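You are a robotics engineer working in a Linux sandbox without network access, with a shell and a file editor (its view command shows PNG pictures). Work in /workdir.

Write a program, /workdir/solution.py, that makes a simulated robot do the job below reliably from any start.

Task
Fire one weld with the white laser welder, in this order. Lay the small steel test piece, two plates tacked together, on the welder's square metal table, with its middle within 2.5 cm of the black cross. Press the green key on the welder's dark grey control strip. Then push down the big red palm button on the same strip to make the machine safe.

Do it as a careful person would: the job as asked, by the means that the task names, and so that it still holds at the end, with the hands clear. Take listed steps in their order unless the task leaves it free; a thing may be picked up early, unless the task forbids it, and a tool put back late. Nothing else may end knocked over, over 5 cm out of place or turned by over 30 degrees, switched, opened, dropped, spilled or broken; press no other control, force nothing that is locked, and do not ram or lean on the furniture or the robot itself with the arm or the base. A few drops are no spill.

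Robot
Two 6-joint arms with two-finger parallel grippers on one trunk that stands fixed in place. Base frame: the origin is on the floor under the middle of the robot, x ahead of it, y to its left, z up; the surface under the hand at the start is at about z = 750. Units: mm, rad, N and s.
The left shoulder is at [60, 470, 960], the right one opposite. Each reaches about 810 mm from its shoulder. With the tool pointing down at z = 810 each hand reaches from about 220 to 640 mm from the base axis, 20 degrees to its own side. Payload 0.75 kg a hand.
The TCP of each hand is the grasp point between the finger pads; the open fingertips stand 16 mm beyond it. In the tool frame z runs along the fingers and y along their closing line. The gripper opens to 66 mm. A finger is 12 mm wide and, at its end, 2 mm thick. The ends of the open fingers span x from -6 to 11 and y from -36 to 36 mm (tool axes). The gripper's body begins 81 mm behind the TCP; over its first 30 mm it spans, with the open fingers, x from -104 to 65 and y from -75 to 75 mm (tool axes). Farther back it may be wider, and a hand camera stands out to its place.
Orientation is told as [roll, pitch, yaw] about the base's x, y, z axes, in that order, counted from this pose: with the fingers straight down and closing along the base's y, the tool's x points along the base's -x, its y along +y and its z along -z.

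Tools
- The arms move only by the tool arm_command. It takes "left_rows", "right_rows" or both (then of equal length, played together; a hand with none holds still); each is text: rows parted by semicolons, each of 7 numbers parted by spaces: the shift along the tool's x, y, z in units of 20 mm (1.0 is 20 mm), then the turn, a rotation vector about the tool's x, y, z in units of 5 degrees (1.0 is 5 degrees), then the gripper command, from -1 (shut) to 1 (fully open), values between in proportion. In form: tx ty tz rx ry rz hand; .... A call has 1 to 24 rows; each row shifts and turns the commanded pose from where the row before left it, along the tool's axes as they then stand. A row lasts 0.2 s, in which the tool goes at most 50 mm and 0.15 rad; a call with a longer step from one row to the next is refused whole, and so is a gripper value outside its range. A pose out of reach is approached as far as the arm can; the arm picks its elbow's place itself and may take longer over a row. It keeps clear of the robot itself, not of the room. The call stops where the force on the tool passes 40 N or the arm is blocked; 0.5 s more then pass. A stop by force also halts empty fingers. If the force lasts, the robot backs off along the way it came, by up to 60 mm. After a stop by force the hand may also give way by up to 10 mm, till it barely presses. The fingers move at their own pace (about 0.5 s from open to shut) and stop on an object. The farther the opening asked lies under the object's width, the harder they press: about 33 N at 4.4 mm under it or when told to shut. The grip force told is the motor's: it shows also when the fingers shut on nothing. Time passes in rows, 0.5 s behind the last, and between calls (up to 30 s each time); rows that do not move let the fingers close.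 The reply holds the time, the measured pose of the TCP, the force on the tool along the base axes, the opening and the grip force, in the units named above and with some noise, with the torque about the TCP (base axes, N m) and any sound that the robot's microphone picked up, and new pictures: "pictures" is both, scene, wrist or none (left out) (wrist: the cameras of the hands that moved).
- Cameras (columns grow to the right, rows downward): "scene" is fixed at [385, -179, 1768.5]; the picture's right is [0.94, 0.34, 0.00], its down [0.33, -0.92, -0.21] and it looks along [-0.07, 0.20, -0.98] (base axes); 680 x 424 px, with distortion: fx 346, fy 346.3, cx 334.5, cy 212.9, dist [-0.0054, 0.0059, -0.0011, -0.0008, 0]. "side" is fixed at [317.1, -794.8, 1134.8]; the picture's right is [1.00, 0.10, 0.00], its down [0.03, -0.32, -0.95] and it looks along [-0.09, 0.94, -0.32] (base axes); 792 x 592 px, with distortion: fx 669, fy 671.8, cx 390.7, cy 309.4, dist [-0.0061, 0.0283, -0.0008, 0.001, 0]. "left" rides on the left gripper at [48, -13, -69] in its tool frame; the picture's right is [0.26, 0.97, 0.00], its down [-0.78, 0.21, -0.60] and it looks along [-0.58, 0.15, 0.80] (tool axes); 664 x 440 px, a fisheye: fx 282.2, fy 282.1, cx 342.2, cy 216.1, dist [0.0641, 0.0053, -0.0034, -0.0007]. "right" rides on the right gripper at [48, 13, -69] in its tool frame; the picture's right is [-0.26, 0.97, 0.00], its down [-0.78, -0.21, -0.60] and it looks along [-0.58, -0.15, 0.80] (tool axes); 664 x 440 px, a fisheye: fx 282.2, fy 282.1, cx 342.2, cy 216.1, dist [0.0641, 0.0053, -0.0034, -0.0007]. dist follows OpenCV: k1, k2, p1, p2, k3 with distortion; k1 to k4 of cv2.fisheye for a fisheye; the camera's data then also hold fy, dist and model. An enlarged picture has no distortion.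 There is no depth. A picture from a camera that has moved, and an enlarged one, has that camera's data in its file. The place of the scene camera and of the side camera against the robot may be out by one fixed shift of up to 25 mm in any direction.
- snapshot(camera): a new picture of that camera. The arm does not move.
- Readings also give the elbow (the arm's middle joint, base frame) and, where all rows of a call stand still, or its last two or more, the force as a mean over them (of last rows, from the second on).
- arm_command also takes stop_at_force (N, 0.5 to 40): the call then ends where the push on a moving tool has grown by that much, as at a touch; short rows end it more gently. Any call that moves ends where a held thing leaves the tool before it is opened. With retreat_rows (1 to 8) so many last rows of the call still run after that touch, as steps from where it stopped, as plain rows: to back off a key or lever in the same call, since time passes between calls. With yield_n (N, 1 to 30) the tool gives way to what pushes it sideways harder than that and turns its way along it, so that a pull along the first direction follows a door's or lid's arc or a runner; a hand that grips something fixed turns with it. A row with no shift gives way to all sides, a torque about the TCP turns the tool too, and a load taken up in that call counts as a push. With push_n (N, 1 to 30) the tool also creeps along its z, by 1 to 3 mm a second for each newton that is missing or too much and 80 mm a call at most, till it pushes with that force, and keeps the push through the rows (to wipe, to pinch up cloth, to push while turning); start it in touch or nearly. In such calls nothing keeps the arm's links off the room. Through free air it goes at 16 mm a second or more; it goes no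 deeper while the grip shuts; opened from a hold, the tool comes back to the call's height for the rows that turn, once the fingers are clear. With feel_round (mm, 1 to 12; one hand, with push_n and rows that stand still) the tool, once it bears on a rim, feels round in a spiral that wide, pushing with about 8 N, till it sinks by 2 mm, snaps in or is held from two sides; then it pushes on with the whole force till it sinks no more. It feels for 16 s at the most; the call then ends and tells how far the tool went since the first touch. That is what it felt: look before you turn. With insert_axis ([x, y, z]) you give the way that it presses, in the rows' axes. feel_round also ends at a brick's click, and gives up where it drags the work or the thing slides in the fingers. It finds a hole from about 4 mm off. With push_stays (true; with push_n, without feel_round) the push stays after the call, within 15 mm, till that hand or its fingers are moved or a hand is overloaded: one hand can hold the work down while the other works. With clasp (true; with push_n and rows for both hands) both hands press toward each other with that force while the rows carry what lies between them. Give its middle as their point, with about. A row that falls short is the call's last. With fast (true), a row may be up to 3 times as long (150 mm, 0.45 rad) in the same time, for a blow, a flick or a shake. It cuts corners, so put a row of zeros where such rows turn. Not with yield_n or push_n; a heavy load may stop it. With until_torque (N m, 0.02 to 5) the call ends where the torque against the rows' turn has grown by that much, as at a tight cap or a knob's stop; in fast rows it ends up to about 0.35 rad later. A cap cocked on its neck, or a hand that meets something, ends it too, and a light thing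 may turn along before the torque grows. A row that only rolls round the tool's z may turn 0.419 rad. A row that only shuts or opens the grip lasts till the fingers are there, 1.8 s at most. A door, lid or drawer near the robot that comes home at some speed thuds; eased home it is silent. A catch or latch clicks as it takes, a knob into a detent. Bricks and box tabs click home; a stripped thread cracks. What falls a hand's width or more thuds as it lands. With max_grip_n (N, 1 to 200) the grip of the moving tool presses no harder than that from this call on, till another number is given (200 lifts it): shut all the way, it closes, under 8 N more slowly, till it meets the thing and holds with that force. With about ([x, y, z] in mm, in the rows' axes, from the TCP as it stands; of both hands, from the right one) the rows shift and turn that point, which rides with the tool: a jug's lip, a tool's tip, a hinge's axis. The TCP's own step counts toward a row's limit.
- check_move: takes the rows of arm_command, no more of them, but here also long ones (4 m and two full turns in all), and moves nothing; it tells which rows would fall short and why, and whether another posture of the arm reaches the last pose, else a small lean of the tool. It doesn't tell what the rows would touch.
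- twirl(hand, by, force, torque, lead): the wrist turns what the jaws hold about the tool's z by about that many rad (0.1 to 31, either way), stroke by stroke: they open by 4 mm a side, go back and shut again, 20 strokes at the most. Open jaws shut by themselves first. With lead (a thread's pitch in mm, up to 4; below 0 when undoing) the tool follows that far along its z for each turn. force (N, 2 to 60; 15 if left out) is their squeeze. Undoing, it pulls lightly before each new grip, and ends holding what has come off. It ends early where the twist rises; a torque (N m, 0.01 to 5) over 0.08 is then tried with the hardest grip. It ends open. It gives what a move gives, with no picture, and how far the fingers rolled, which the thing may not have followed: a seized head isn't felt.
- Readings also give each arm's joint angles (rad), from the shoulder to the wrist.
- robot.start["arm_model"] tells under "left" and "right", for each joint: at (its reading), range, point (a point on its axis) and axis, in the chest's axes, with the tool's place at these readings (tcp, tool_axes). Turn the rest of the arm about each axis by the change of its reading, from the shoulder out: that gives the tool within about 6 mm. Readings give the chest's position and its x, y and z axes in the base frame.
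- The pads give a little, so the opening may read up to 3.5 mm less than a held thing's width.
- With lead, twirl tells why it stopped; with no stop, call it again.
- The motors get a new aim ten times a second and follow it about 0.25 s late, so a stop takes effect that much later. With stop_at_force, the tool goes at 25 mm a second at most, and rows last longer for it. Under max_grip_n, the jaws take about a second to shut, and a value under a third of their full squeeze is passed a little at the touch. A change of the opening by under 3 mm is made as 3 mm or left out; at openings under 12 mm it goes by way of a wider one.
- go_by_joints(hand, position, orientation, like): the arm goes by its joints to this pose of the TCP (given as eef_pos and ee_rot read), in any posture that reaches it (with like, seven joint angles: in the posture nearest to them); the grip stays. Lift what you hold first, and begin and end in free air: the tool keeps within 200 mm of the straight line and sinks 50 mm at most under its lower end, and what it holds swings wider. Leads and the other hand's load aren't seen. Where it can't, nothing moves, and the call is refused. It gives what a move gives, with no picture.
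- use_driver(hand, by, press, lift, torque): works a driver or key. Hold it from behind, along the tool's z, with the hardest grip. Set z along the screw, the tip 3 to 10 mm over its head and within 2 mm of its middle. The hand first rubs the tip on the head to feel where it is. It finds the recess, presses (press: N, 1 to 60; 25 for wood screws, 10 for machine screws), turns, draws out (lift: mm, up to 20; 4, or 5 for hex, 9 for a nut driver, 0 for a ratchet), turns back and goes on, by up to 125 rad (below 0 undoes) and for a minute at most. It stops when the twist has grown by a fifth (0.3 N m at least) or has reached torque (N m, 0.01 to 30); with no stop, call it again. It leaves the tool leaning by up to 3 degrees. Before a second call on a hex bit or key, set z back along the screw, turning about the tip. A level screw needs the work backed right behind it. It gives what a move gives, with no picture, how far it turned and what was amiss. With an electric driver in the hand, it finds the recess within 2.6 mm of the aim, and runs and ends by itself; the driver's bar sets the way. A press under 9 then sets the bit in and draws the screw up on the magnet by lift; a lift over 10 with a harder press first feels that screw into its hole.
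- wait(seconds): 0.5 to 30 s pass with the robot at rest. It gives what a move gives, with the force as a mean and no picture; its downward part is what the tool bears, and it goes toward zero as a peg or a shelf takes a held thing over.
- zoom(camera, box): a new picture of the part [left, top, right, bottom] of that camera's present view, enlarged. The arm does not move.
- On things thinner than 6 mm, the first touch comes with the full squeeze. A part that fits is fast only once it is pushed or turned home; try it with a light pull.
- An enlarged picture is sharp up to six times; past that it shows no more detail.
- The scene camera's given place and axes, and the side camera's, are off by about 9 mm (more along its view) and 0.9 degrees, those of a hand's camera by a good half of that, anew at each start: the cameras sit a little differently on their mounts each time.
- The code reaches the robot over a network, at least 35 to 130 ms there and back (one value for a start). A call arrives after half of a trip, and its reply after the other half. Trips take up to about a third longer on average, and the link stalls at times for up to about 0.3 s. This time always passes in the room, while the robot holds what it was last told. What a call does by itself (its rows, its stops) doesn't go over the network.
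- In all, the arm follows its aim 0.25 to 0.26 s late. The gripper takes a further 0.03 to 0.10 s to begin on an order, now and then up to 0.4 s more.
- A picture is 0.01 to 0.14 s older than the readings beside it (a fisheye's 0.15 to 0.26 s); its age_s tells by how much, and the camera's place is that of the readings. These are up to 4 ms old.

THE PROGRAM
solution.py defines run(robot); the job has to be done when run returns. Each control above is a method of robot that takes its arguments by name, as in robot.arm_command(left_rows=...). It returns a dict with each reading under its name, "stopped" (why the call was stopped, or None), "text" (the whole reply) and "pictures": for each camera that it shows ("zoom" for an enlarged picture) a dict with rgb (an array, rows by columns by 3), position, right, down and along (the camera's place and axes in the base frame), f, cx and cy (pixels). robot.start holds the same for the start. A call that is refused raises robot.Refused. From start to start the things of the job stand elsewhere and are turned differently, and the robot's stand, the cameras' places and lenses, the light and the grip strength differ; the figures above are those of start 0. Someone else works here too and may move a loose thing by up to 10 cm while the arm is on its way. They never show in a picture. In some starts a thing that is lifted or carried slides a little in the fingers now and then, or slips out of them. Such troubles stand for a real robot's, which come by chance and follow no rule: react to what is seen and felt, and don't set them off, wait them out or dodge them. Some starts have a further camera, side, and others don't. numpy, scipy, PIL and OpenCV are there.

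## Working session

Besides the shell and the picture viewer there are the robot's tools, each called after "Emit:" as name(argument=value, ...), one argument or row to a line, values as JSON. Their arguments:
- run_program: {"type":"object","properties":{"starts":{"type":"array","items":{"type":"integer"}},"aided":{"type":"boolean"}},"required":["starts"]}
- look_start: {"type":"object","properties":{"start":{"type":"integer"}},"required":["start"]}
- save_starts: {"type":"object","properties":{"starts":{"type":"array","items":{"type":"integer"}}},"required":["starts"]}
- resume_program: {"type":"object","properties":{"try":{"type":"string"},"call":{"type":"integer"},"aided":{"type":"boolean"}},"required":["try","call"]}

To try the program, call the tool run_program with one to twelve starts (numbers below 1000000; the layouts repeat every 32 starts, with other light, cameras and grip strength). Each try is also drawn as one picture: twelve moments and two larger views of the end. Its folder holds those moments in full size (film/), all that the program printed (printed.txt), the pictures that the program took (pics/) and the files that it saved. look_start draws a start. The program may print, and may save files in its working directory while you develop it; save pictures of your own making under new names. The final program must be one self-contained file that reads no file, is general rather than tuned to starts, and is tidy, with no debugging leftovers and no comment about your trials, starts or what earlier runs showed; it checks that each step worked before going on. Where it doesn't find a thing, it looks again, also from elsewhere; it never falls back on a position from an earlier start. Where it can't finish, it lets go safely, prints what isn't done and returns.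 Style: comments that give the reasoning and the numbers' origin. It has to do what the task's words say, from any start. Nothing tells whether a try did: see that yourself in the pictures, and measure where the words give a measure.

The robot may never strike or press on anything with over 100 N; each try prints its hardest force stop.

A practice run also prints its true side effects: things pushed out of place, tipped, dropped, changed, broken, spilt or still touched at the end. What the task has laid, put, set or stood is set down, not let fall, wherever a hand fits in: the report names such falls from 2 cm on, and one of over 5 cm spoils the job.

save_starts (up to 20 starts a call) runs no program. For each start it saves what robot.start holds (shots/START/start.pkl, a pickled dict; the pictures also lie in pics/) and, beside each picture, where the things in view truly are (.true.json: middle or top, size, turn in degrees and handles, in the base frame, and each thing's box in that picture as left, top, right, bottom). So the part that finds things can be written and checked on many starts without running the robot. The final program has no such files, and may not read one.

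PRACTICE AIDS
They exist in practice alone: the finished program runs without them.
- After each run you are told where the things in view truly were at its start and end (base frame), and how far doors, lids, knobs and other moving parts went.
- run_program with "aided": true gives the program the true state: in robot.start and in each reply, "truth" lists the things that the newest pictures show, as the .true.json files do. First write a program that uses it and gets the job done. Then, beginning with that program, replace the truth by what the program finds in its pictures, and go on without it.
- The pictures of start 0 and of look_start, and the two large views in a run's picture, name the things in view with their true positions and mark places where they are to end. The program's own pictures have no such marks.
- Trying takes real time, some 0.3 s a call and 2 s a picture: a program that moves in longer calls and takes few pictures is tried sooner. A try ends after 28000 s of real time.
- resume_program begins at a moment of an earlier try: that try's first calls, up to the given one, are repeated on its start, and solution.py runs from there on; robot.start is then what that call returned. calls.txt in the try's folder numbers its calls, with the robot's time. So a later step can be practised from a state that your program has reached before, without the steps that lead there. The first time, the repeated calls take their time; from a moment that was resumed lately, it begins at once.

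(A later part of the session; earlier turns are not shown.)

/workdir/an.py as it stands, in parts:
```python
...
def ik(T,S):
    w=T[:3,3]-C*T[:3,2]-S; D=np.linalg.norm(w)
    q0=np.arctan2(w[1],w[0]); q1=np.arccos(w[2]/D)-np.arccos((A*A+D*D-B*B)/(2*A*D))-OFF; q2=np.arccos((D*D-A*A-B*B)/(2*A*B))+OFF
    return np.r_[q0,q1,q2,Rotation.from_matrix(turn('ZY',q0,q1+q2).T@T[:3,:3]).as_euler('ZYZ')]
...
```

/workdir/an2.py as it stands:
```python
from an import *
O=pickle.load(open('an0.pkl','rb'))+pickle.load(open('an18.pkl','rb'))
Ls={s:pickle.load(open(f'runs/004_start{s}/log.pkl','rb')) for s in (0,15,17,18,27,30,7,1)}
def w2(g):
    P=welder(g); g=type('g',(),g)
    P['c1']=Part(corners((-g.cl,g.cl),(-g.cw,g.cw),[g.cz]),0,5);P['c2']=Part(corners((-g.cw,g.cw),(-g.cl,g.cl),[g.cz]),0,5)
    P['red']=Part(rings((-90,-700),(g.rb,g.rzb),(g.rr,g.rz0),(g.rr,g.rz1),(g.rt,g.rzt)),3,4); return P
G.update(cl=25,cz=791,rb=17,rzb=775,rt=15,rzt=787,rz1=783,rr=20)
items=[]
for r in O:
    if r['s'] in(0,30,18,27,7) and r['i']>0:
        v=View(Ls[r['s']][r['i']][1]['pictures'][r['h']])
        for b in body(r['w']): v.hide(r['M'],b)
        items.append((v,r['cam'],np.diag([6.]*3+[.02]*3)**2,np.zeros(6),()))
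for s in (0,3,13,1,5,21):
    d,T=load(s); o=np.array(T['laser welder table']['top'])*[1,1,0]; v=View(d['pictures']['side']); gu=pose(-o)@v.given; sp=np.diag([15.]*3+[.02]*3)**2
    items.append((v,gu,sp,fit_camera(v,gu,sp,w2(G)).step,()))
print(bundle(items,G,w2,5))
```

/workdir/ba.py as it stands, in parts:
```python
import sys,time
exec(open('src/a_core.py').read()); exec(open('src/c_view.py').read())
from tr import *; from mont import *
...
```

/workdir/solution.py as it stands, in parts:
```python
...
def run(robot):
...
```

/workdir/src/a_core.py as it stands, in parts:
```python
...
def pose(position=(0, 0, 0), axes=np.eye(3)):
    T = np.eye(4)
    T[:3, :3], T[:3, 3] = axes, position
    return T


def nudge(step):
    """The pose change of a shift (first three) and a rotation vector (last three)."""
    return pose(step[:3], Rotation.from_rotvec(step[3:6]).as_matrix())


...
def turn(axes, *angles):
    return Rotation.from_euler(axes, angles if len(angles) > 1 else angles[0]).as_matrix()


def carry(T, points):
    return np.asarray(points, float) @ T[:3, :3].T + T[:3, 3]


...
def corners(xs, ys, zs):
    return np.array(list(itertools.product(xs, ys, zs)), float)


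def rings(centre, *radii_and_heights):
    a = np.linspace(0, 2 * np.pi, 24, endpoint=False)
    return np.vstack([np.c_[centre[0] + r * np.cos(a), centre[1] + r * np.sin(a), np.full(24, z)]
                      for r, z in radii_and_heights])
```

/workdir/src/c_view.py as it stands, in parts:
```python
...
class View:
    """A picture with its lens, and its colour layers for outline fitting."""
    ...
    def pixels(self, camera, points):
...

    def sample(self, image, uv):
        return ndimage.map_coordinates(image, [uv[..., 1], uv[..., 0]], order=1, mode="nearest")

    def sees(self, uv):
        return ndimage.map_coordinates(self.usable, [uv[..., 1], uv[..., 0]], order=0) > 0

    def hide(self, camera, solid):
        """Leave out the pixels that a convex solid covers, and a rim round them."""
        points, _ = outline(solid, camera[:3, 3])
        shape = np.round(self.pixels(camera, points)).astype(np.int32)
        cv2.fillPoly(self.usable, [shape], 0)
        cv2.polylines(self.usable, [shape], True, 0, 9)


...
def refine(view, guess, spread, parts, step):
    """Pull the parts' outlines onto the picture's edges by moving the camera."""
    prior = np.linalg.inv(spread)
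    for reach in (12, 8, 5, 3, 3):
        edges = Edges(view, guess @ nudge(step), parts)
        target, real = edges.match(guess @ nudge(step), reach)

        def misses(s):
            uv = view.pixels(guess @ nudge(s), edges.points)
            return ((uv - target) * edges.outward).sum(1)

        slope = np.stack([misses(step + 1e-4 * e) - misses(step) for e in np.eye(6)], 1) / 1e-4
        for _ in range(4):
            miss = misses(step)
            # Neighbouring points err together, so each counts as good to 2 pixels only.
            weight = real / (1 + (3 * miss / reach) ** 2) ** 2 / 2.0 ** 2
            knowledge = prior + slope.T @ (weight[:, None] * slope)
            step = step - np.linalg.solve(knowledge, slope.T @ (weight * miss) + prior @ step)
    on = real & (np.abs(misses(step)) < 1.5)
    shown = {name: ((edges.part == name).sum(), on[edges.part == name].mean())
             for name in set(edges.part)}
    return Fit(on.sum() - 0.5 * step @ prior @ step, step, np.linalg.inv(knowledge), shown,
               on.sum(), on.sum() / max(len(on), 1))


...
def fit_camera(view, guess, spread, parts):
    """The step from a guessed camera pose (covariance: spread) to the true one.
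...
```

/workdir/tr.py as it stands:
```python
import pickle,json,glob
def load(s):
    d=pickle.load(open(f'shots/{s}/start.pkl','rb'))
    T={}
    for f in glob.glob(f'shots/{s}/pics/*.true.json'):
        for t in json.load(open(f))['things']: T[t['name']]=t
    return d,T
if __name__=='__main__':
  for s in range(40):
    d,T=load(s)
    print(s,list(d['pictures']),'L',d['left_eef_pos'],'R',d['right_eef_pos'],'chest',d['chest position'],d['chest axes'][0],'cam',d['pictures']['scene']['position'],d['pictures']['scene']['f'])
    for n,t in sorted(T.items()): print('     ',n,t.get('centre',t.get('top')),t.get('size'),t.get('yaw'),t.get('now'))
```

View /workdir/v/a.png

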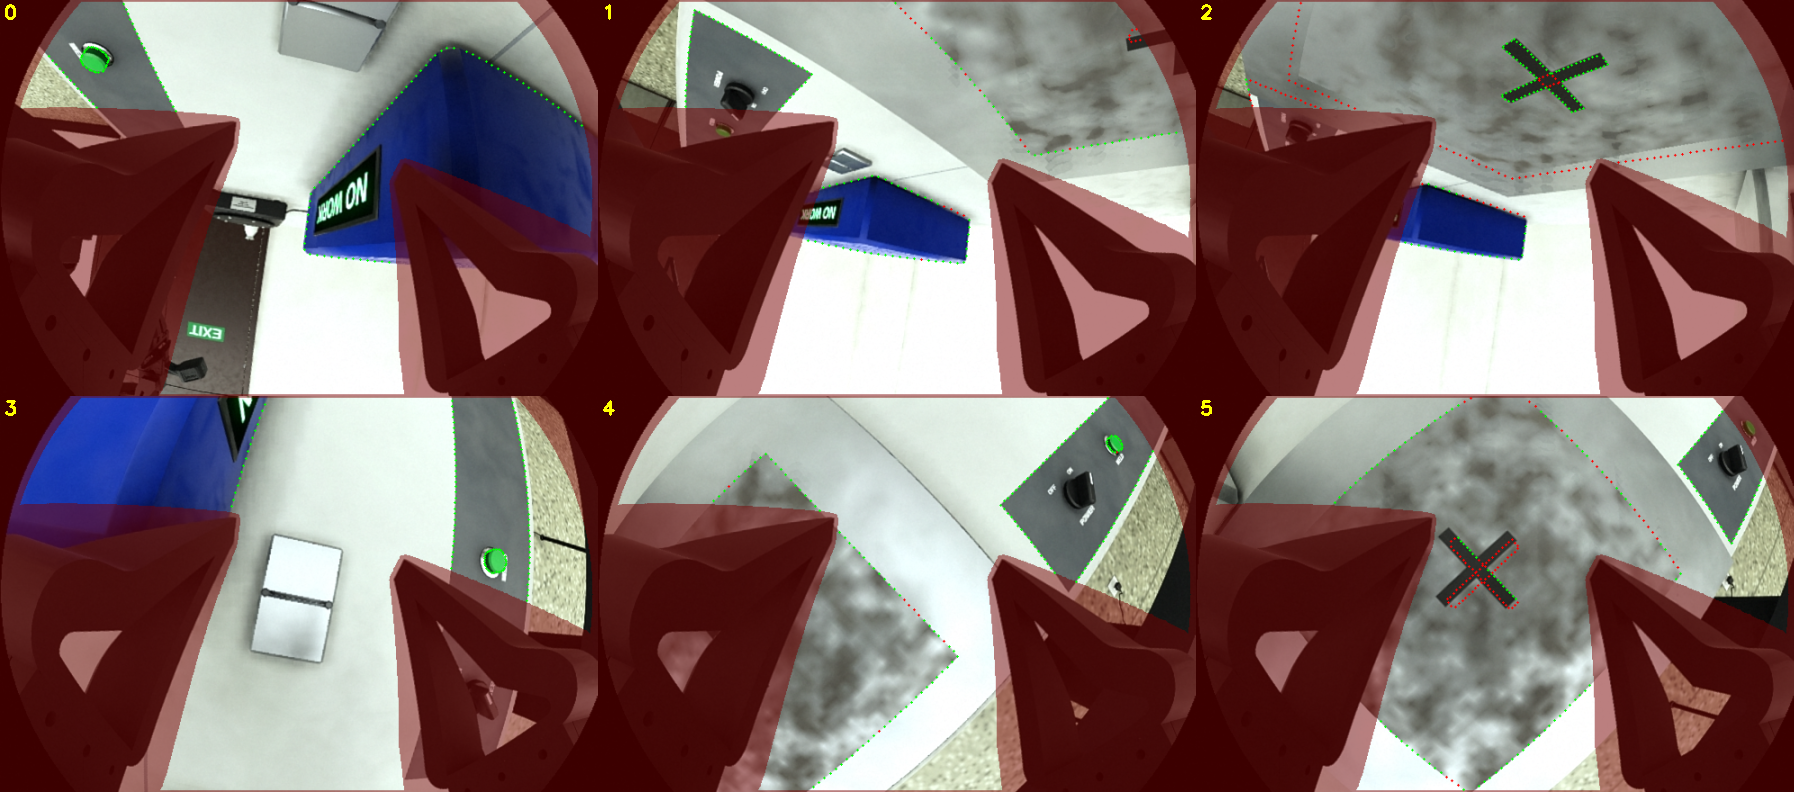

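```bash
cd /workdir; sed -i 's/D=np.linalg.norm(w)$/D=np.linalg.norm(w); w=w*min(D,A+B-.01)\/D; D=np.linalg.norm(w)/' an.py; sed -i "s/^G.update.*/G.update({'sx0': -150, 'sx1': -45.6, 'sy0': -780, 'sy1': -220, 'sz': 750.2, 'px0': -90, 'px1': 88, 'py0': -99.5, 'py1': 100, 'pz': 790.3, 'cl': 25.5, 'cw': 3.6, 'bx0': 130.3, 'bx1': 429.5, 'by0': -699, 'by1': -350, 'bz0': 751, 'bz1': 860, 'bc': 7.5, 'kr': 10.6, 'kz': 760, 'yr': 29.5, 'rr': 19.8, 'rz0': 777.4, 'rz1': 783.2, 'cz': 791, 'rb': 14.5, 'rzb': 771.1, 'rt': 11.8, 'rzt': 789.5})/; s/^print(bundle(items,G,w2,5))/items=[i for i in items if refine(*i[:3],w2(G),i[3]).share>.7]; print(len(items),bundle(items,G,w2,2))/" an2.py; export OMP_NUM_THREADS=1; python3 an2.py > w.txt & python3 an3.py; wait; cat w.txt
```

```text
0 left [-17.9  38.4 -15.9  97.9  76.4 -87.5  -1.3 -35.9] [-0.7  0.  -1.9] [ 2.1 -3.5 -2. ] rms [0.9 2.2 1.2 1.3 1.1 1.2]
15 left [ 15.1 -15.6  11.6 -38.4   3.   45.7   4.6  -1. ] [ 0.6 -0.   1.3] [ 0.  -1.9  1. ] rms [0.9 0.7 0.7 0.3 0.7 0.8]
17 left [ -2.3  -5.8 -11.1  -5.9  -4.4 -45.   -0.8  17.3] [-0.5  0.1  0.7] [-4.2 -6.1 -1. ] rms [0.7 0.4 0.5 0.4 0.6 0.2]
18 left [  8.8   9.4 -25.3  -4.8  37.7   0.9  -2.1   4.8] [0.9 0.1 2.4] [ 5.2 -3.9  0. ] rms [4.5 0.8 2.3 0.4 0.4 0.8]
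27 left [-5.1 -0.6 -6.1 21.1 -1.9  2.8  3.7  9.9] [-0.2 -0.1 -1.2] [-1.8 -4.6  0.1] rms [0.5 0.6 0.3 0.6 0.5 0.8]
30 left [ -4.1  -9.7  -8.4  -7.8 -22.8  17.2  -4.3  22.2] [-0.2  0.1  0.6] [2.6 0.9 0.4] rms [1.2 1.  0.8 1.2 1.2 0.8]
7 left [ -9.2  -0.3   7.3  17.1 -18.9  21.9  -4.4  12.8] [-3.2 -0.2 -2.4] [-6.   3.3  0.5] rms [5.4 1.9 1.8 1.1 2.5 2.5]
0 [ 3.3 -0.4  0.3 -1.4] rms 3.7 2.6
1 [ 1.4 17.2 -7.9  1.2] rms 18.0 7.6
2 [ 8.7 -0.7  7.4 -8.9] rms 10.5 7.6
3 [-27.6  32.1 -13.5  21.1] rms 13.8 12.5
4 [ 4.8 -0.   6.6 -6.4] rms 7.9 6.5
5 [ -5.1   9.6  13.7 -19.8] rms 11.8 10.9
79 {'sx0': -150.2, 'sx1': -45.4, 'sy0': -780.2, 'sy1': -219.3, 'sz': 749.6, 'px0': -90.6, 'px1': 87.4, 'py0': -98.6, 'py1': 102.5, 'pz': 789.9, 'cl': 25.4, 'cw': 3.5, 'bx0': 130.7, 'bx1': 429.5, 'by0': -698.6, 'by1': -349.8, 'bz0': 752.0, 'bz1': 860.0, 'bc': 6.6, 'kr': 10.6, 'kz': 759.6, 'yr': 29.2, 'rr': 19.8, 'rz0': 777.7, 'rz1': 783.4, 'cz': 791.9, 'rb': 13.9, 'rzb': 770.4, 'rt': 10.9, 'rzt': 790.1}
```

View /workdir/v/a.png

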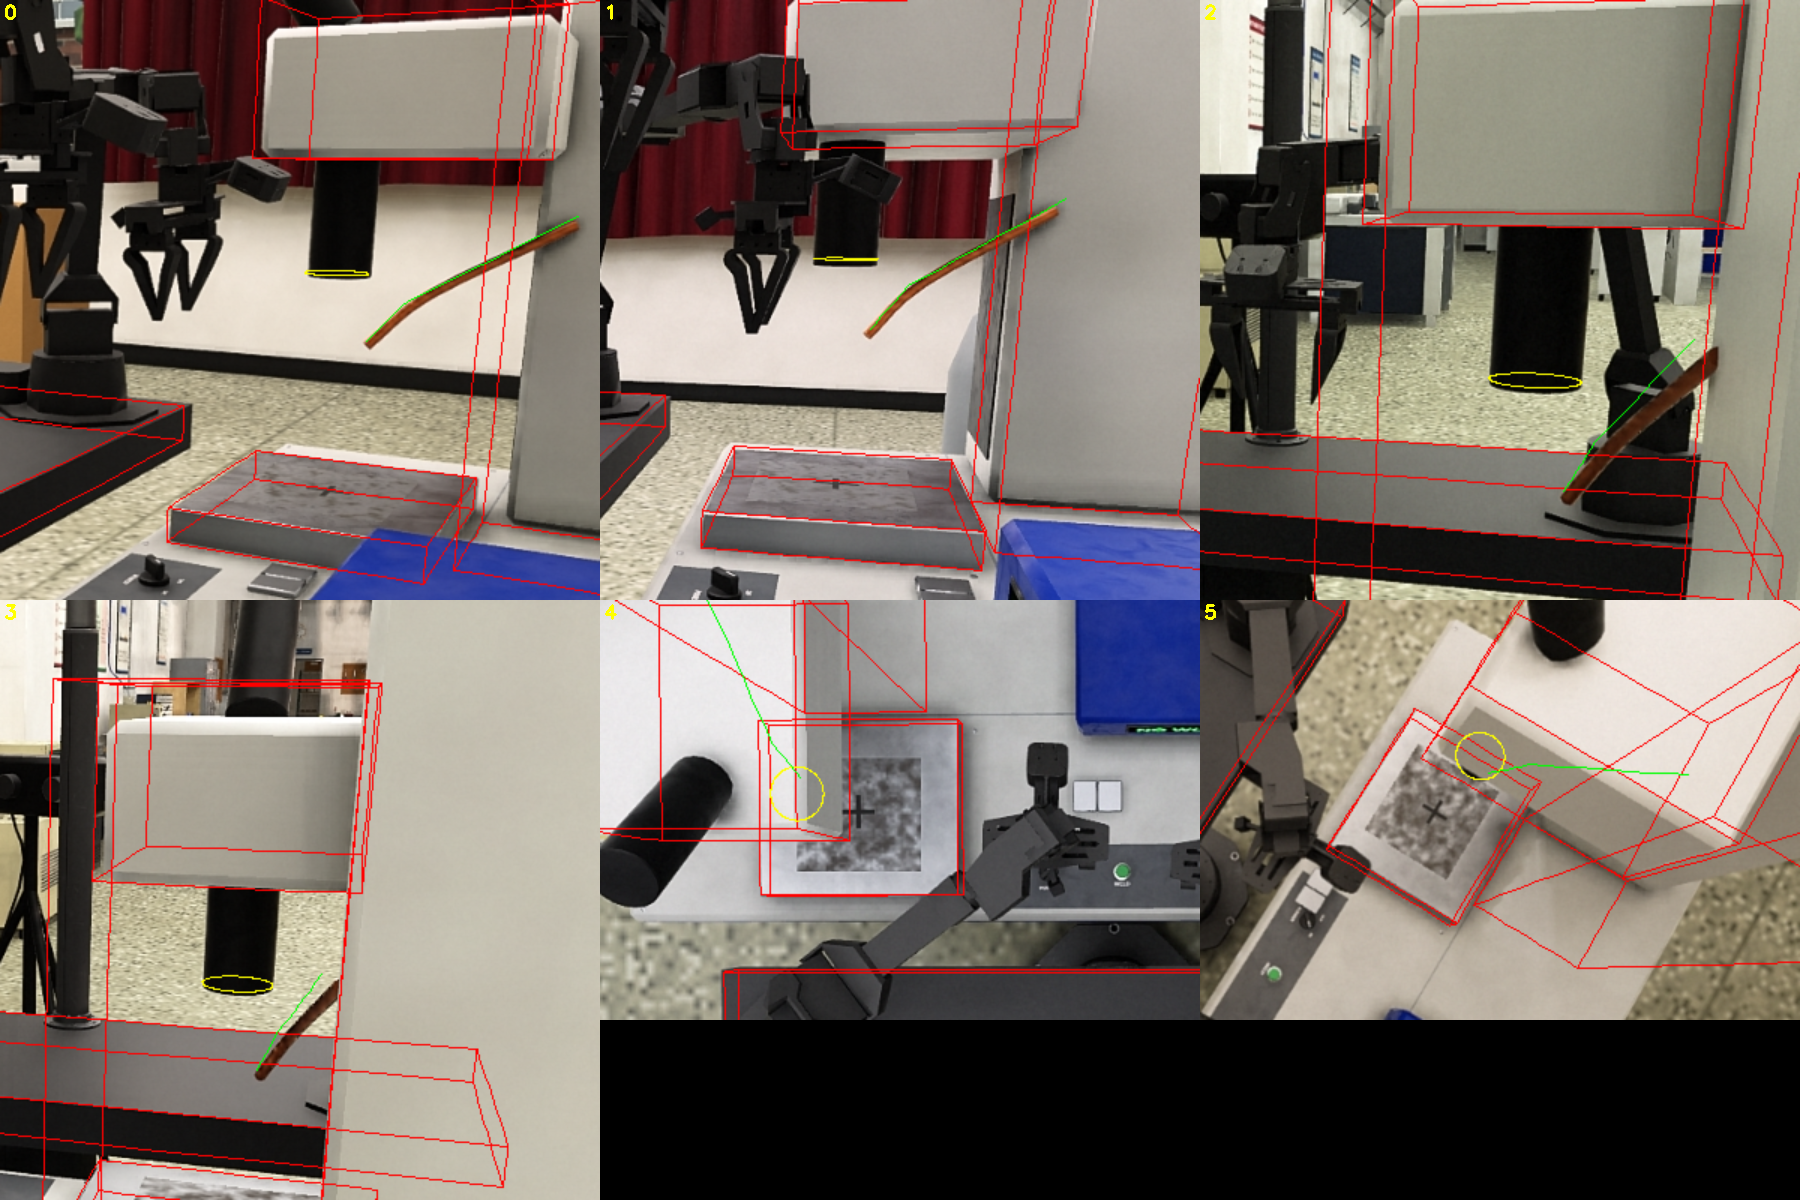

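```bash
cd /workdir; cat > src/b_model.py <<'E'
# ------------------------------------------------------------------ the welder
# Its own frame: the origin lies under the cross, x runs to its back and y to the
# left along the strip; heights are those of the base frame. The dimensions were
# measured from pictures of the machine. Where it stands is found anew each run.
BENCH, TABLE = 750.0, 790.0
TABLE_LOW, TABLE_HIGH = np.array([-130.0, -160.0]), np.array([150.0, 160.0])
KEY = np.array([-90.0, -420.0, 760.0])          # middle of the top face
RED = np.array([-90.0, -700.0, 789.0])
KEY_TRAVEL, RED_TRAVEL = 4.0, 8.0

DARK, BLUE, GREEN, REDDISH, YELLOW = range(5)   # the layers of a View
# A convex solid, the layer in which it stands out, the pixels between its outline
# points, and the height below which the outline is not used.
Part = namedtuple("Part", "solid layer spacing above", defaults=[-np.inf])
PARTS = {
    "strip": Part(corners((-150, -45.5), (-780, -219.7), [750.2]), DARK, 6),
    "scorch": Part(corners((-90, 89), (-99.5, 100), [790.4]), DARK, 16),
    "cross x": Part(corners((-25.4, 25.4), (-3.5, 3.5), [791.2]), DARK, 6),
    "cross y": Part(corners((-3.5, 3.5), (-25.4, 25.4), [791.2]), DARK, 6),
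    "blue box": Part(np.vstack([corners((130.4, 429.5), (-692, -357), (758, 853)),
                                corners((137, 422), (-699, -350), (758, 853)),
                                corners((137, 422), (-692, -357), (751, 860))]), BLUE, 8),
    "key": Part(rings(KEY, (10.6, 753), (10.6, 759.6)), GREEN, 3),
    "collar": Part(rings(RED, (29.3, 751.5)), YELLOW, 6),
    "red": Part(rings(RED, (14, 770.5), (19.8, 777.5), (19.8, 783.3), (11, 790)), REDDISH, 4),
}

# What the arm has to keep off: low corner, high corner, and a radius added in plan.
OBSTACLES = np.array([
    (-170, -1300, 0, 600, 280, BENCH, 0),
    (*TABLE_LOW, 0, *TABLE_HIGH, TABLE, 0),
    (135, -695, 0, 425, -355, 860, 5),          # blue box
    (-65, -110, 1168, 400, 200, 1700, 0),       # head
    (0, 0, 1040, 0, 0, 1170, 35),               # lens
    (165, 10, 0, 420, 220, 1400, 0),            # column
    (-90, -300, 0, -90, -300, 776, 17),         # main switch
    (*KEY[:2], 0, *KEY[:2], 772, 15),           # taller than it is: a brush would fire it
    (*RED[:2], 0, *RED[:2], 792, 22),
    (150, 400, 0, 500, 750, 1200, 0),           # gas bottle
    (-170, -1300, 0, 600, -850, 800, 0),        # things on the next bench
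] + [(*(p - 7), *(p + 7), 0) for p in np.vstack([          # copper gas pipe
    np.linspace((31, 29, 965), (72, 52, 1010), 6),
    np.linspace((85, 57, 1018), (170, 88, 1068), 6)])], float)

PIECE = np.array([80.0, 50.0, 8.0])     # the seam runs across the middle of its length


def support(xy):
    """The height of what lies under a point of the welder's top."""
    return TABLE if np.all((TABLE_LOW < xy[:2]) & (xy[:2] < TABLE_HIGH)) else BENCH


# ------------------------------------------------------------------ the hand
# In tool axes, measured from enlarged pictures of the gripper.
TIPS = np.array([4.0, 0.0, 16.0])       # midway between the fingers' ends
# Cuts through a finger: z, its span in x, its span outward from half the opening.
FINGER_CUTS = np.array([(16, -0.8, 8.9, -0.1, 1.5), (-15, -11.7, 15.2, 2.8, 14.7),
                        (-44, -25, 31, 3, 24), (-56, -29, 31, 3, 24), (-76, -22, 22, 3, 24)])
HAND_BOXES = [((-24, 24), (-75, 75), (-102, -75)),          # rail
              ((-25, 25), (-22, 22), (-190, -102)),         # motors
              ((42, 65), (-24, 24), (-92, -68))]            # wrist camera
BRACKET = np.array([(-103, -97), (-116, -120), (-72, -142), (-62, -116), (-30, -130)])  # x, z


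def fingers(opening, cuts):
    one = np.vstack([corners(c[1:3], c[3:5] + opening / 2, c[:1]) for c in cuts])
    return [one, one * (1, -1, 1)]


def box_skin(spans):
    grid = corners(*[np.linspace(a, b, int((b - a) / 22) + 2) for a, b in spans])
    return grid[((grid == grid.min(0)) | (grid == grid.max(0))).any(1)]


FINE_CUTS = np.vstack([np.linspace(a, b, 3, endpoint=False)
                       for a, b in zip(FINGER_CUTS, FINGER_CUTS[1:])])
HAND_SKIN = np.vstack([box_skin(b) for b in HAND_BOXES]
                      + [corners([x], (-23, 0, 23), [z]) for x, z in BRACKET])


def tool_pose(tips, yaw, lean):
    """The tool with its fingers' lowest corner at tips, pointing down and leaning by
    lean toward the heading yaw. The closing line stays level."""
    axes = turn("ZY", yaw, np.pi - lean)
    return pose(tips - axes @ TIPS + 5 * abs(np.sin(lean)) * UP, axes)


E
python3 - <<'E'
s=open('src/c_view.py').read()
s=s.replace('''        slope = np.stack''','''        # Near parts show the last half millimetre of the measured dimensions as pixels.
        distance = np.linalg.norm(edges.points - guess[:3, 3], axis=1)
        slack = np.hypot(1, 0.5 * view.lens["f"] / distance)
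        slope = np.stack''')
s=s.replace("weight = real / (1 + (3 * miss / reach) ** 2) ** 2 / 2.0 ** 2","weight = real / (1 + (3 * miss / reach / slack) ** 2) ** 2 / (2 * slack) ** 2")
s=s.replace("< 1.5)\n","< 1.4 * slack)\n")
s=s.replace('''    def sample(self, image, uv):
        return ndimage.map_coordinates(image, [uv[..., 1], uv[..., 0]], order=1, mode="nearest")

''','''    def flatten(self, camera, image, plane, xs, ys):
        """An image of this view as it lies on a plane (rows: x), and where it is usable."""
        grid = np.stack([*np.meshgrid(xs, ys, indexing="ij"), np.zeros((len(xs), len(ys)))], -1)
        uv = self.pixels(camera, carry(plane, grid)).astype(np.float32)
        return cv2.remap(image, uv, None, cv2.INTER_LINEAR), self.sees(uv)

''')
open('src/c_view.py','w').write(s)
E
cat > src/d_find.py <<'E'
# ------------------------------------------------------------------ the test piece
def piece_scores(flat, usable, places):
    """How well places (row, column, heading) in a 1 mm top view match the piece, up to 1.

    Steel mirrors the room, so it may be lighter or darker than what it lies on. What
    always holds: a dark seam, plain plates beside it, and some edge all round.
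    """
    cos, sin = np.cos(places[:, 2:]), np.sin(places[:, 2:])

    def at(along, across, image=flat):
        along, across = np.broadcast_arrays(along, across)
        return ndimage.map_coordinates(image, [places[:, :1] + cos * along - sin * across,
                                               places[:, 1:2] + sin * along + cos * across],
                                       order=1)

    def busy(values):
        swing = np.maximum(np.ptp(values, axis=0) - 0.015, 0)
        return swing / (swing + 0.08)

    across, along = np.linspace(-22, 22, 10), np.r_[-35:-6:7, 7:36:7].astype(float)
    depth = np.minimum(at(-6, across), at(6, across)) - at(0, across)
    seam = (depth / (np.abs(depth) + 0.1) * at(0, across, usable)).mean(1)
    rim = plain = 0
    for side in (-1, 1):
        rim += (busy([at(side * a, across) for a in (37.5, 39.7, 42)])
                * at(side * 40, across, usable)).mean(1) / 4
        rim += (busy([at(along, side * b) for b in (22.5, 24.7, 27)])
                * at(along, side * 25, usable)).mean(1) / 4
        plain += busy([at(side * a, 0.7 * across) for a in (26, 28, 30.5)]).mean(1) / 4
        plain += busy([at(along, side * b) for b in (12, 14, 16.5)]).mean(1) / 4
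    ends = np.array([-30.0, 30.0])
    overrun = np.maximum(np.minimum(at(-6, ends), at(6, ends)) - at(0, ends), 0)
    seam -= 0.5 * (overrun / (overrun + 0.2)).mean(1)
    return np.sqrt(np.maximum(seam, 0) * np.maximum(rim - plain, 0))


def find_piece(view, plane, low, high):
    """(score, pose of the middle of its underside) for the best match on a plane."""
    xs, ys = np.arange(low[0] - 50, high[0] + 50), np.arange(low[1] - 50, high[1] + 50)
    flat, usable = view.flatten(view.camera, -view.layers[DARK],
                                plane @ pose((0, 0, PIECE[2] - 1)), xs, ys)
    flat, usable = cv2.GaussianBlur(flat, (0, 0), 0.6), usable.astype(np.float32)
    lines = np.minimum(cv2.morphologyEx(flat, cv2.MORPH_BLACKHAT, np.ones((11, 11))), 0.25)
    # Candidates: thin dark lines of the seam's length with nothing dark next to them.
    u, v = np.indices((71, 71)) - 35
    headings = np.radians(np.arange(0, 180, 7.5))
    responses = []
    for h in headings:
        a, b = np.abs(u * np.cos(h) + v * np.sin(h)), np.abs(v * np.cos(h) - u * np.sin(h))
        seam = (a < 1.5) & (b < 25)
        clear = ((a > 6) & (a < 16) & (b < 18)) | ((a < 5) & (b > 29) & (b < 35))
        responses.append(cv2.filter2D(lines * usable, -1, seam / seam.sum() - clear / clear.sum()))
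    response, heading = np.max(responses, 0), headings[np.argmax(responses, 0)]
    peaks = np.argwhere((response == ndimage.maximum_filter(response, 15)) & (response > 0.03))
    best, where = 0.0, None
    for row, column in sorted(peaks, key=lambda p: -response[tuple(p)])[:25]:
        place = np.array([row, column, heading[row, column]], float)
        for size in (2.0, 1.0, 0.4):
            steps = corners(range(-1, 2), range(-3, 4), range(-2, 3)) * (0.7, 1, 0.02) * size
            places = place + steps @ turn("Z", place[2]).T
            scores = piece_scores(flat, usable, places)
            place = places[scores.argmax()]
        if scores.max() > best:
            best = scores.max()
            where = plane @ pose((xs[0] + place[0], ys[0] + place[1], 0), turn("Z", place[2]))
    return best, where


E
cat > tc.py <<'E'
import sys,time
for f in 'a_core b_model c_view d_find'.split(): exec(open(f'src/{f}.py').read())
from tr import *
np.set_printoptions(precision=1,suppress=True,linewidth=200)
def ev(v,c):
    sc,P=find_piece(v,pose((0,0,750)),(-150,-600),(300,-170))
    if P is None: return '(none)'
    e=P[:2,3]-c[:2]; a=(np.degrees(np.arctan2(P[1,0],P[0,0])))%180-90
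    v.hide(v.camera,corners((c[0]-20,c[0]+20),(c[1]-8,c[1]+8),[757])); s2,_=find_piece(v,pose((0,0,750)),(-150,-600),(300,-170)); s3,_=find_piece(v,pose((0,0,790)),(-130,-100),(150,160))
    return '%.2f/%.2f/%.2f'%(sc,s2,s3)+('' if np.linalg.norm(e)<2 and abs(a)<2 else '[%.0f %.0f %.0f]'%(*e,a))
if sys.argv[1]=='a':
  for s in range(24):
    d,T=load(s); o=np.array(T['laser welder table']['top'])*[1,1,0]; c=T['tacked steel coupon']['centre']-o; out=[]
    for h in('left','right','scene'):
        v=View(d['pictures'][h]); gu=pose(-o)@v.given
        if h!='scene': v.usable[cv2.dilate(cv2.erode((v.lens['rgb'].max(2)<50).astype(np.uint8),np.ones((5,5))),np.ones((13,13)))>0]=0
        v.camera=gu@nudge(fit_camera(v,gu,np.diag([15.]*3+[.05]*3)**2,PARTS).step); out.append(ev(v,c))
    print(s,*out)
else:
  O=pickle.load(open('an0.pkl','rb'))+pickle.load(open('an18.pkl','rb'))
  for s in (0,15,17,18,30,27,7):
    L=pickle.load(open(f'runs/004_start{s}/log.pkl','rb')); d,T=load(s); o=np.array(T['laser welder table']['top'])*[1,1,0]; out=[]
    I=[r for r in O if r['s']==s and r['h']=='left']
    for k in (1,2,3,4,5,9,10):
        r=I[k]; d=L[r['i']][1]; v=View(d['pictures']['left']); v.camera=r['cam']
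        for b in fingers(r['w'],FINGER_CUTS): v.hide(r['M'],b)
        t=[t for t in d['truth'] if 'coupon' in t['name']]
        out.append(ev(v,t[0]['centre']-o) if t else '-')
    print(s,*out)
E
export OMP_NUM_THREADS=1; python3 tc.py a > w.txt 2>&1 & python3 tc.py b; wait; cat w.txt
```

```text
0 0.77/0.41/0.33 0.43/0.42/0.33 0.66/0.40/0.32[3 1 1] 0.70/0.30/0.00[3 -1 -1] 0.76/0.38/0.00[3 -1 -1] 0.78/0.45/0.25 0.76/0.43/0.13
15 0.22/0.22/0.37[-191 48 7] 0.73/0.34/0.33 0.64/0.30/0.33 0.32/0.32/0.00[-260 -109 9] 0.56/0.29/0.00[-2 1 -2] 0.82/0.35/0.24 0.77/0.40/0.17
17 0.39/0.39/0.35[145 -414 87] 0.72/0.35/0.34 0.68/0.32/0.33 0.33/0.28/0.00[-0 -41 1] 0.56/0.27/0.00[2 -3 -2] 0.31/0.24/0.23[-1 -1 -6] 0.23/0.23/0.10[-250 -209 -86]
18 0.84/0.37/0.37 0.38/0.38/0.31[274 -382 89] 0.41/0.31/0.22[0 -1 3] 0.73/0.37/0.00 0.80/0.34/0.00 0.83/0.32/0.28[-0 0 2] 0.78/0.78/0.28[-1 -20 2]
30 0.37/0.37/0.35[134 -268 89] 0.72/0.40/0.34 0.61/0.29/0.34 0.31/0.31/0.00[71 -267 -84] 0.52/0.28/0.00[-2 -1 1] 0.79/0.39/0.00 0.75/0.41/0.00
27 0.76/0.46/0.33 0.53/0.43/0.33[-1 1 -3] 0.71/0.34/0.34 0.65/0.26/0.00 0.61/0.51/0.06[33 1 -0] 0.79/0.41/0.27 0.37/0.30/0.23[-1 -1 3]
7 0.76/0.38/0.31[-3 0 -0] 0.79/0.39/0.24 0.77/0.41/0.20 0.59/0.34/0.00[-1 -0 -2] 0.58/0.24/0.00[-1 1 2] 0.83/0.81/0.25[-0 11 0] 0.54/0.53/0.19[-1 12 -1]
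0 0.60/0.31/0.44 0.72/0.39/0.26 0.59/0.29/0.40[-2 1 -0]
1 0.57/0.24/0.45[-3 1 -1] 0.21/0.21/0.19[-325 89 -82] 0.65/0.27/0.29[-2 1 -0]
2 0.71/0.37/0.46 0.53/0.37/0.18[-3 -40 -4] 0.69/0.38/0.40[-2 1 1]
3 0.64/0.27/0.36[-2 0 -1] 0.26/0.26/0.00[-28 218 -2] 0.72/0.42/0.34
4 0.76/0.43/0.36[-2 1 -0] 0.70/0.40/0.00 0.79/0.36/0.26
5 0.71/0.34/0.27[-2 2 -0] 0.66/0.25/0.13 0.41/0.30/0.34[1 42 -0]
6 0.62/0.27/0.40 0.64/0.24/0.17 0.75/0.34/0.32[-2 0 1]
7 0.73/0.32/0.45 0.52/0.27/0.26 0.80/0.41/0.32
8 0.71/0.27/0.38 0.63/0.27/0.11 0.70/0.39/0.29[-2 1 -0]
9 0.55/0.27/0.37 0.19/0.19/0.12[-260 172 -85] 0.74/0.36/0.44
10 0.77/0.34/0.32 0.73/0.33/0.10 0.62/0.40/0.34
11 0.13/0.13/0.38[-10 212 80] 0.70/0.27/0.00 0.69/0.36/0.29
12 0.58/0.27/0.34 0.21/0.21/0.17[-179 98 -0] 0.69/0.41/0.41
13 0.65/0.27/0.37 0.29/0.29/0.14[141 -282 84] 0.76/0.43/0.45
14 0.50/0.26/0.41[-0 1 -2] 0.26/0.26/0.08[-88 100 -1] 0.72/0.35/0.30[-2 0 -0]
15 0.68/0.25/0.44 0.57/0.32/0.00 0.70/0.37/0.31
16 0.60/0.28/0.39 0.27/0.27/0.02[-230 -289 -90] 0.67/0.42/0.29[-2 1 -0]
17 0.74/0.28/0.30 0.49/0.32/0.00[1 0 -2] 0.72/0.38/0.39[1 1 2]
18 0.74/0.35/0.28 0.61/0.31/0.21 0.59/0.38/0.28
19 0.67/0.31/0.45 0.51/0.25/0.18 0.76/0.45/0.32[-2 1 -0]
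20 0.72/0.29/0.36[-2 1 2] 0.60/0.26/0.00 0.71/0.44/0.30
21 0.61/0.30/0.35 0.29/0.29/0.30[-281 106 90] 0.69/0.51/0.35[-2 1 -0]
22 0.76/0.34/0.37 0.49/0.28/0.00[0 -5 -0] 0.43/0.45/0.37[3 -0 -3]
23 0.73/0.34/0.33[-3 1 -0] 0.18/0.18/0.00[178 -137 85] 0.75/0.45/0.39[-2 1 -0]
```

```bash
cd /workdir && ls && cat src/a_core.py src/b_model.py
```

```text
an.py
an0.pkl
an18.pkl
an2.py
an3.py
ba.py
cam.py
f.txt
fit0.py
geo.py
kin.py
mont.py
pics
runs
shots
solution.py
src
start0
tc.py
tr.py
v
w.txt
import itertools
from collections import namedtuple

import cv2
import numpy as np
from scipy import ndimage
from scipy.spatial.transform import Rotation

UP = np.array([0.0, 0.0, 1.0])


class Trouble(Exception):
    """A step that did not work out."""


# ------------------------------------------------------------------ poses
def pose(position=(0, 0, 0), axes=np.eye(3)):
    T = np.eye(4)
    T[:3, :3], T[:3, 3] = axes, position
    return T


def nudge(step):
    """The pose change of a shift (first three) and a rotation vector (last three)."""
    return pose(step[:3], Rotation.from_rotvec(step[3:6]).as_matrix())


def between(A, B):
    """The step, in A's axes, with A @ nudge(step) == B."""
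    D = np.linalg.inv(A) @ B
    return np.r_[D[:3, 3], Rotation.from_matrix(D[:3, :3]).as_rotvec()]


def turn(axes, *angles):
    return Rotation.from_euler(axes, angles if len(angles) > 1 else angles[0]).as_matrix()


def carry(T, points):
    return np.asarray(points, float) @ T[:3, :3].T + T[:3, 3]


def raised(T, height):
    return pose(height * UP) @ T


def corners(xs, ys, zs):
    return np.array(list(itertools.product(xs, ys, zs)), float)


def rings(centre, *radii_and_heights):
    a = np.linspace(0, 2 * np.pi, 24, endpoint=False)
    return np.vstack([np.c_[centre[0] + r * np.cos(a), centre[1] + r * np.sin(a), np.full(24, z)]
                      for r, z in radii_and_heights])


# ------------------------------------------------------------------ the welder
# Its own frame: the origin lies under the cross, x runs to its back and y to the
# left along the strip; heights are those of the base frame. The dimensions were
# measured from pictures of the machine. Where it stands is found anew each run.
BENCH, TABLE = 750.0, 790.0
TABLE_LOW, TABLE_HIGH = np.array([-130.0, -160.0]), np.array([150.0, 160.0])
KEY = np.array([-90.0, -420.0, 760.0])          # middle of the top face
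RED = np.array([-90.0, -700.0, 789.0])
KEY_TRAVEL, RED_TRAVEL = 4.0, 8.0

DARK, BLUE, GREEN, REDDISH, YELLOW = range(5)   # the layers of a View
# A convex solid, the layer in which it stands out, the pixels between its outline
# points, and the height below which the outline is not used.
Part = namedtuple("Part", "solid layer spacing above", defaults=[-np.inf])
PARTS = {
    "strip": Part(corners((-150, -45.5), (-780, -219.7), [750.2]), DARK, 6),
    "scorch": Part(corners((-90, 89), (-99.5, 100), [790.4]), DARK, 16),
    "cross x": Part(corners((-25.4, 25.4), (-3.5, 3.5), [791.2]), DARK, 6),
    "cross y": Part(corners((-3.5, 3.5), (-25.4, 25.4), [791.2]), DARK, 6),
    "blue box": Part(np.vstack([corners((130.4, 429.5), (-692, -357), (758, 853)),
                                corners((137, 422), (-699, -350), (758, 853)),
                                corners((137, 422), (-692, -357), (751, 860))]), BLUE, 8),
    "key": Part(rings(KEY, (10.6, 753), (10.6, 759.6)), GREEN, 3),
    "collar": Part(rings(RED, (29.3, 751.5)), YELLOW, 6),
    "red": Part(rings(RED, (14, 770.5), (19.8, 777.5), (19.8, 783.3), (11, 790)), REDDISH, 4),
}

# What the arm has to keep off: low corner, high corner, and a radius added in plan.
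OBSTACLES = np.array([
    (-170, -1300, 0, 600, 280, BENCH, 0),
    (*TABLE_LOW, 0, *TABLE_HIGH, TABLE, 0),
    (135, -695, 0, 425, -355, 860, 5),          # blue box
    (-65, -110, 1168, 400, 200, 1700, 0),       # head
    (0, 0, 1040, 0, 0, 1170, 35),               # lens
    (165, 10, 0, 420, 220, 1400, 0),            # column
    (-90, -300, 0, -90, -300, 776, 17),         # main switch
    (*KEY[:2], 0, *KEY[:2], 772, 15),           # taller than it is: a brush would fire it
    (*RED[:2], 0, *RED[:2], 792, 22),
    (150, 400, 0, 500, 750, 1200, 0),           # gas bottle
    (-170, -1300, 0, 600, -850, 800, 0),        # things on the next bench
] + [(*(p - 7), *(p + 7), 0) for p in np.vstack([          # copper gas pipe
    np.linspace((31, 29, 965), (72, 52, 1010), 6),
    np.linspace((85, 57, 1018), (170, 88, 1068), 6)])], float)

PIECE = np.array([80.0, 50.0, 8.0])     # the seam runs across the middle of its length


def support(xy):
    """The height of what lies under a point of the welder's top."""
    return TABLE if np.all((TABLE_LOW < xy[:2]) & (xy[:2] < TABLE_HIGH)) else BENCH


# ------------------------------------------------------------------ the hand
# In tool axes, measured from enlarged pictures of the gripper.
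TIPS = np.array([4.0, 0.0, 16.0])       # midway between the fingers' ends
# Cuts through a finger: z, its span in x, its span outward from half the opening.
FINGER_CUTS = np.array([(16, -0.8, 8.9, -0.1, 1.5), (-15, -11.7, 15.2, 2.8, 14.7),
                        (-44, -25, 31, 3, 24), (-56, -29, 31, 3, 24), (-76, -22, 22, 3, 24)])
HAND_BOXES = [((-24, 24), (-75, 75), (-102, -75)),          # rail
              ((-25, 25), (-22, 22), (-190, -102)),         # motors
              ((42, 65), (-24, 24), (-92, -68))]            # wrist camera
BRACKET = np.array([(-103, -97), (-116, -120), (-72, -142), (-62, -116), (-30, -130)])  # x, z


def fingers(opening, cuts):
    one = np.vstack([corners(c[1:3], c[3:5] + opening / 2, c[:1]) for c in cuts])
    return [one, one * (1, -1, 1)]


def box_skin(spans):
    grid = corners(*[np.linspace(a, b, int((b - a) / 22) + 2) for a, b in spans])
    return grid[((grid == grid.min(0)) | (grid == grid.max(0))).any(1)]


FINE_CUTS = np.vstack([np.linspace(a, b, 3, endpoint=False)
                       for a, b in zip(FINGER_CUTS, FINGER_CUTS[1:])])
HAND_SKIN = np.vstack([box_skin(b) for b in HAND_BOXES]
                      + [corners([x], (-23, 0, 23), [z]) for x, z in BRACKET])


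def tool_pose(tips, yaw, lean):
    """The tool with its fingers' lowest corner at tips, pointing down and leaning by
    lean toward the heading yaw. The closing line stays level."""
    axes = turn("ZY", yaw, np.pi - lean)
    return pose(tips - axes @ TIPS + 5 * abs(np.sin(lean)) * UP, axes)
```

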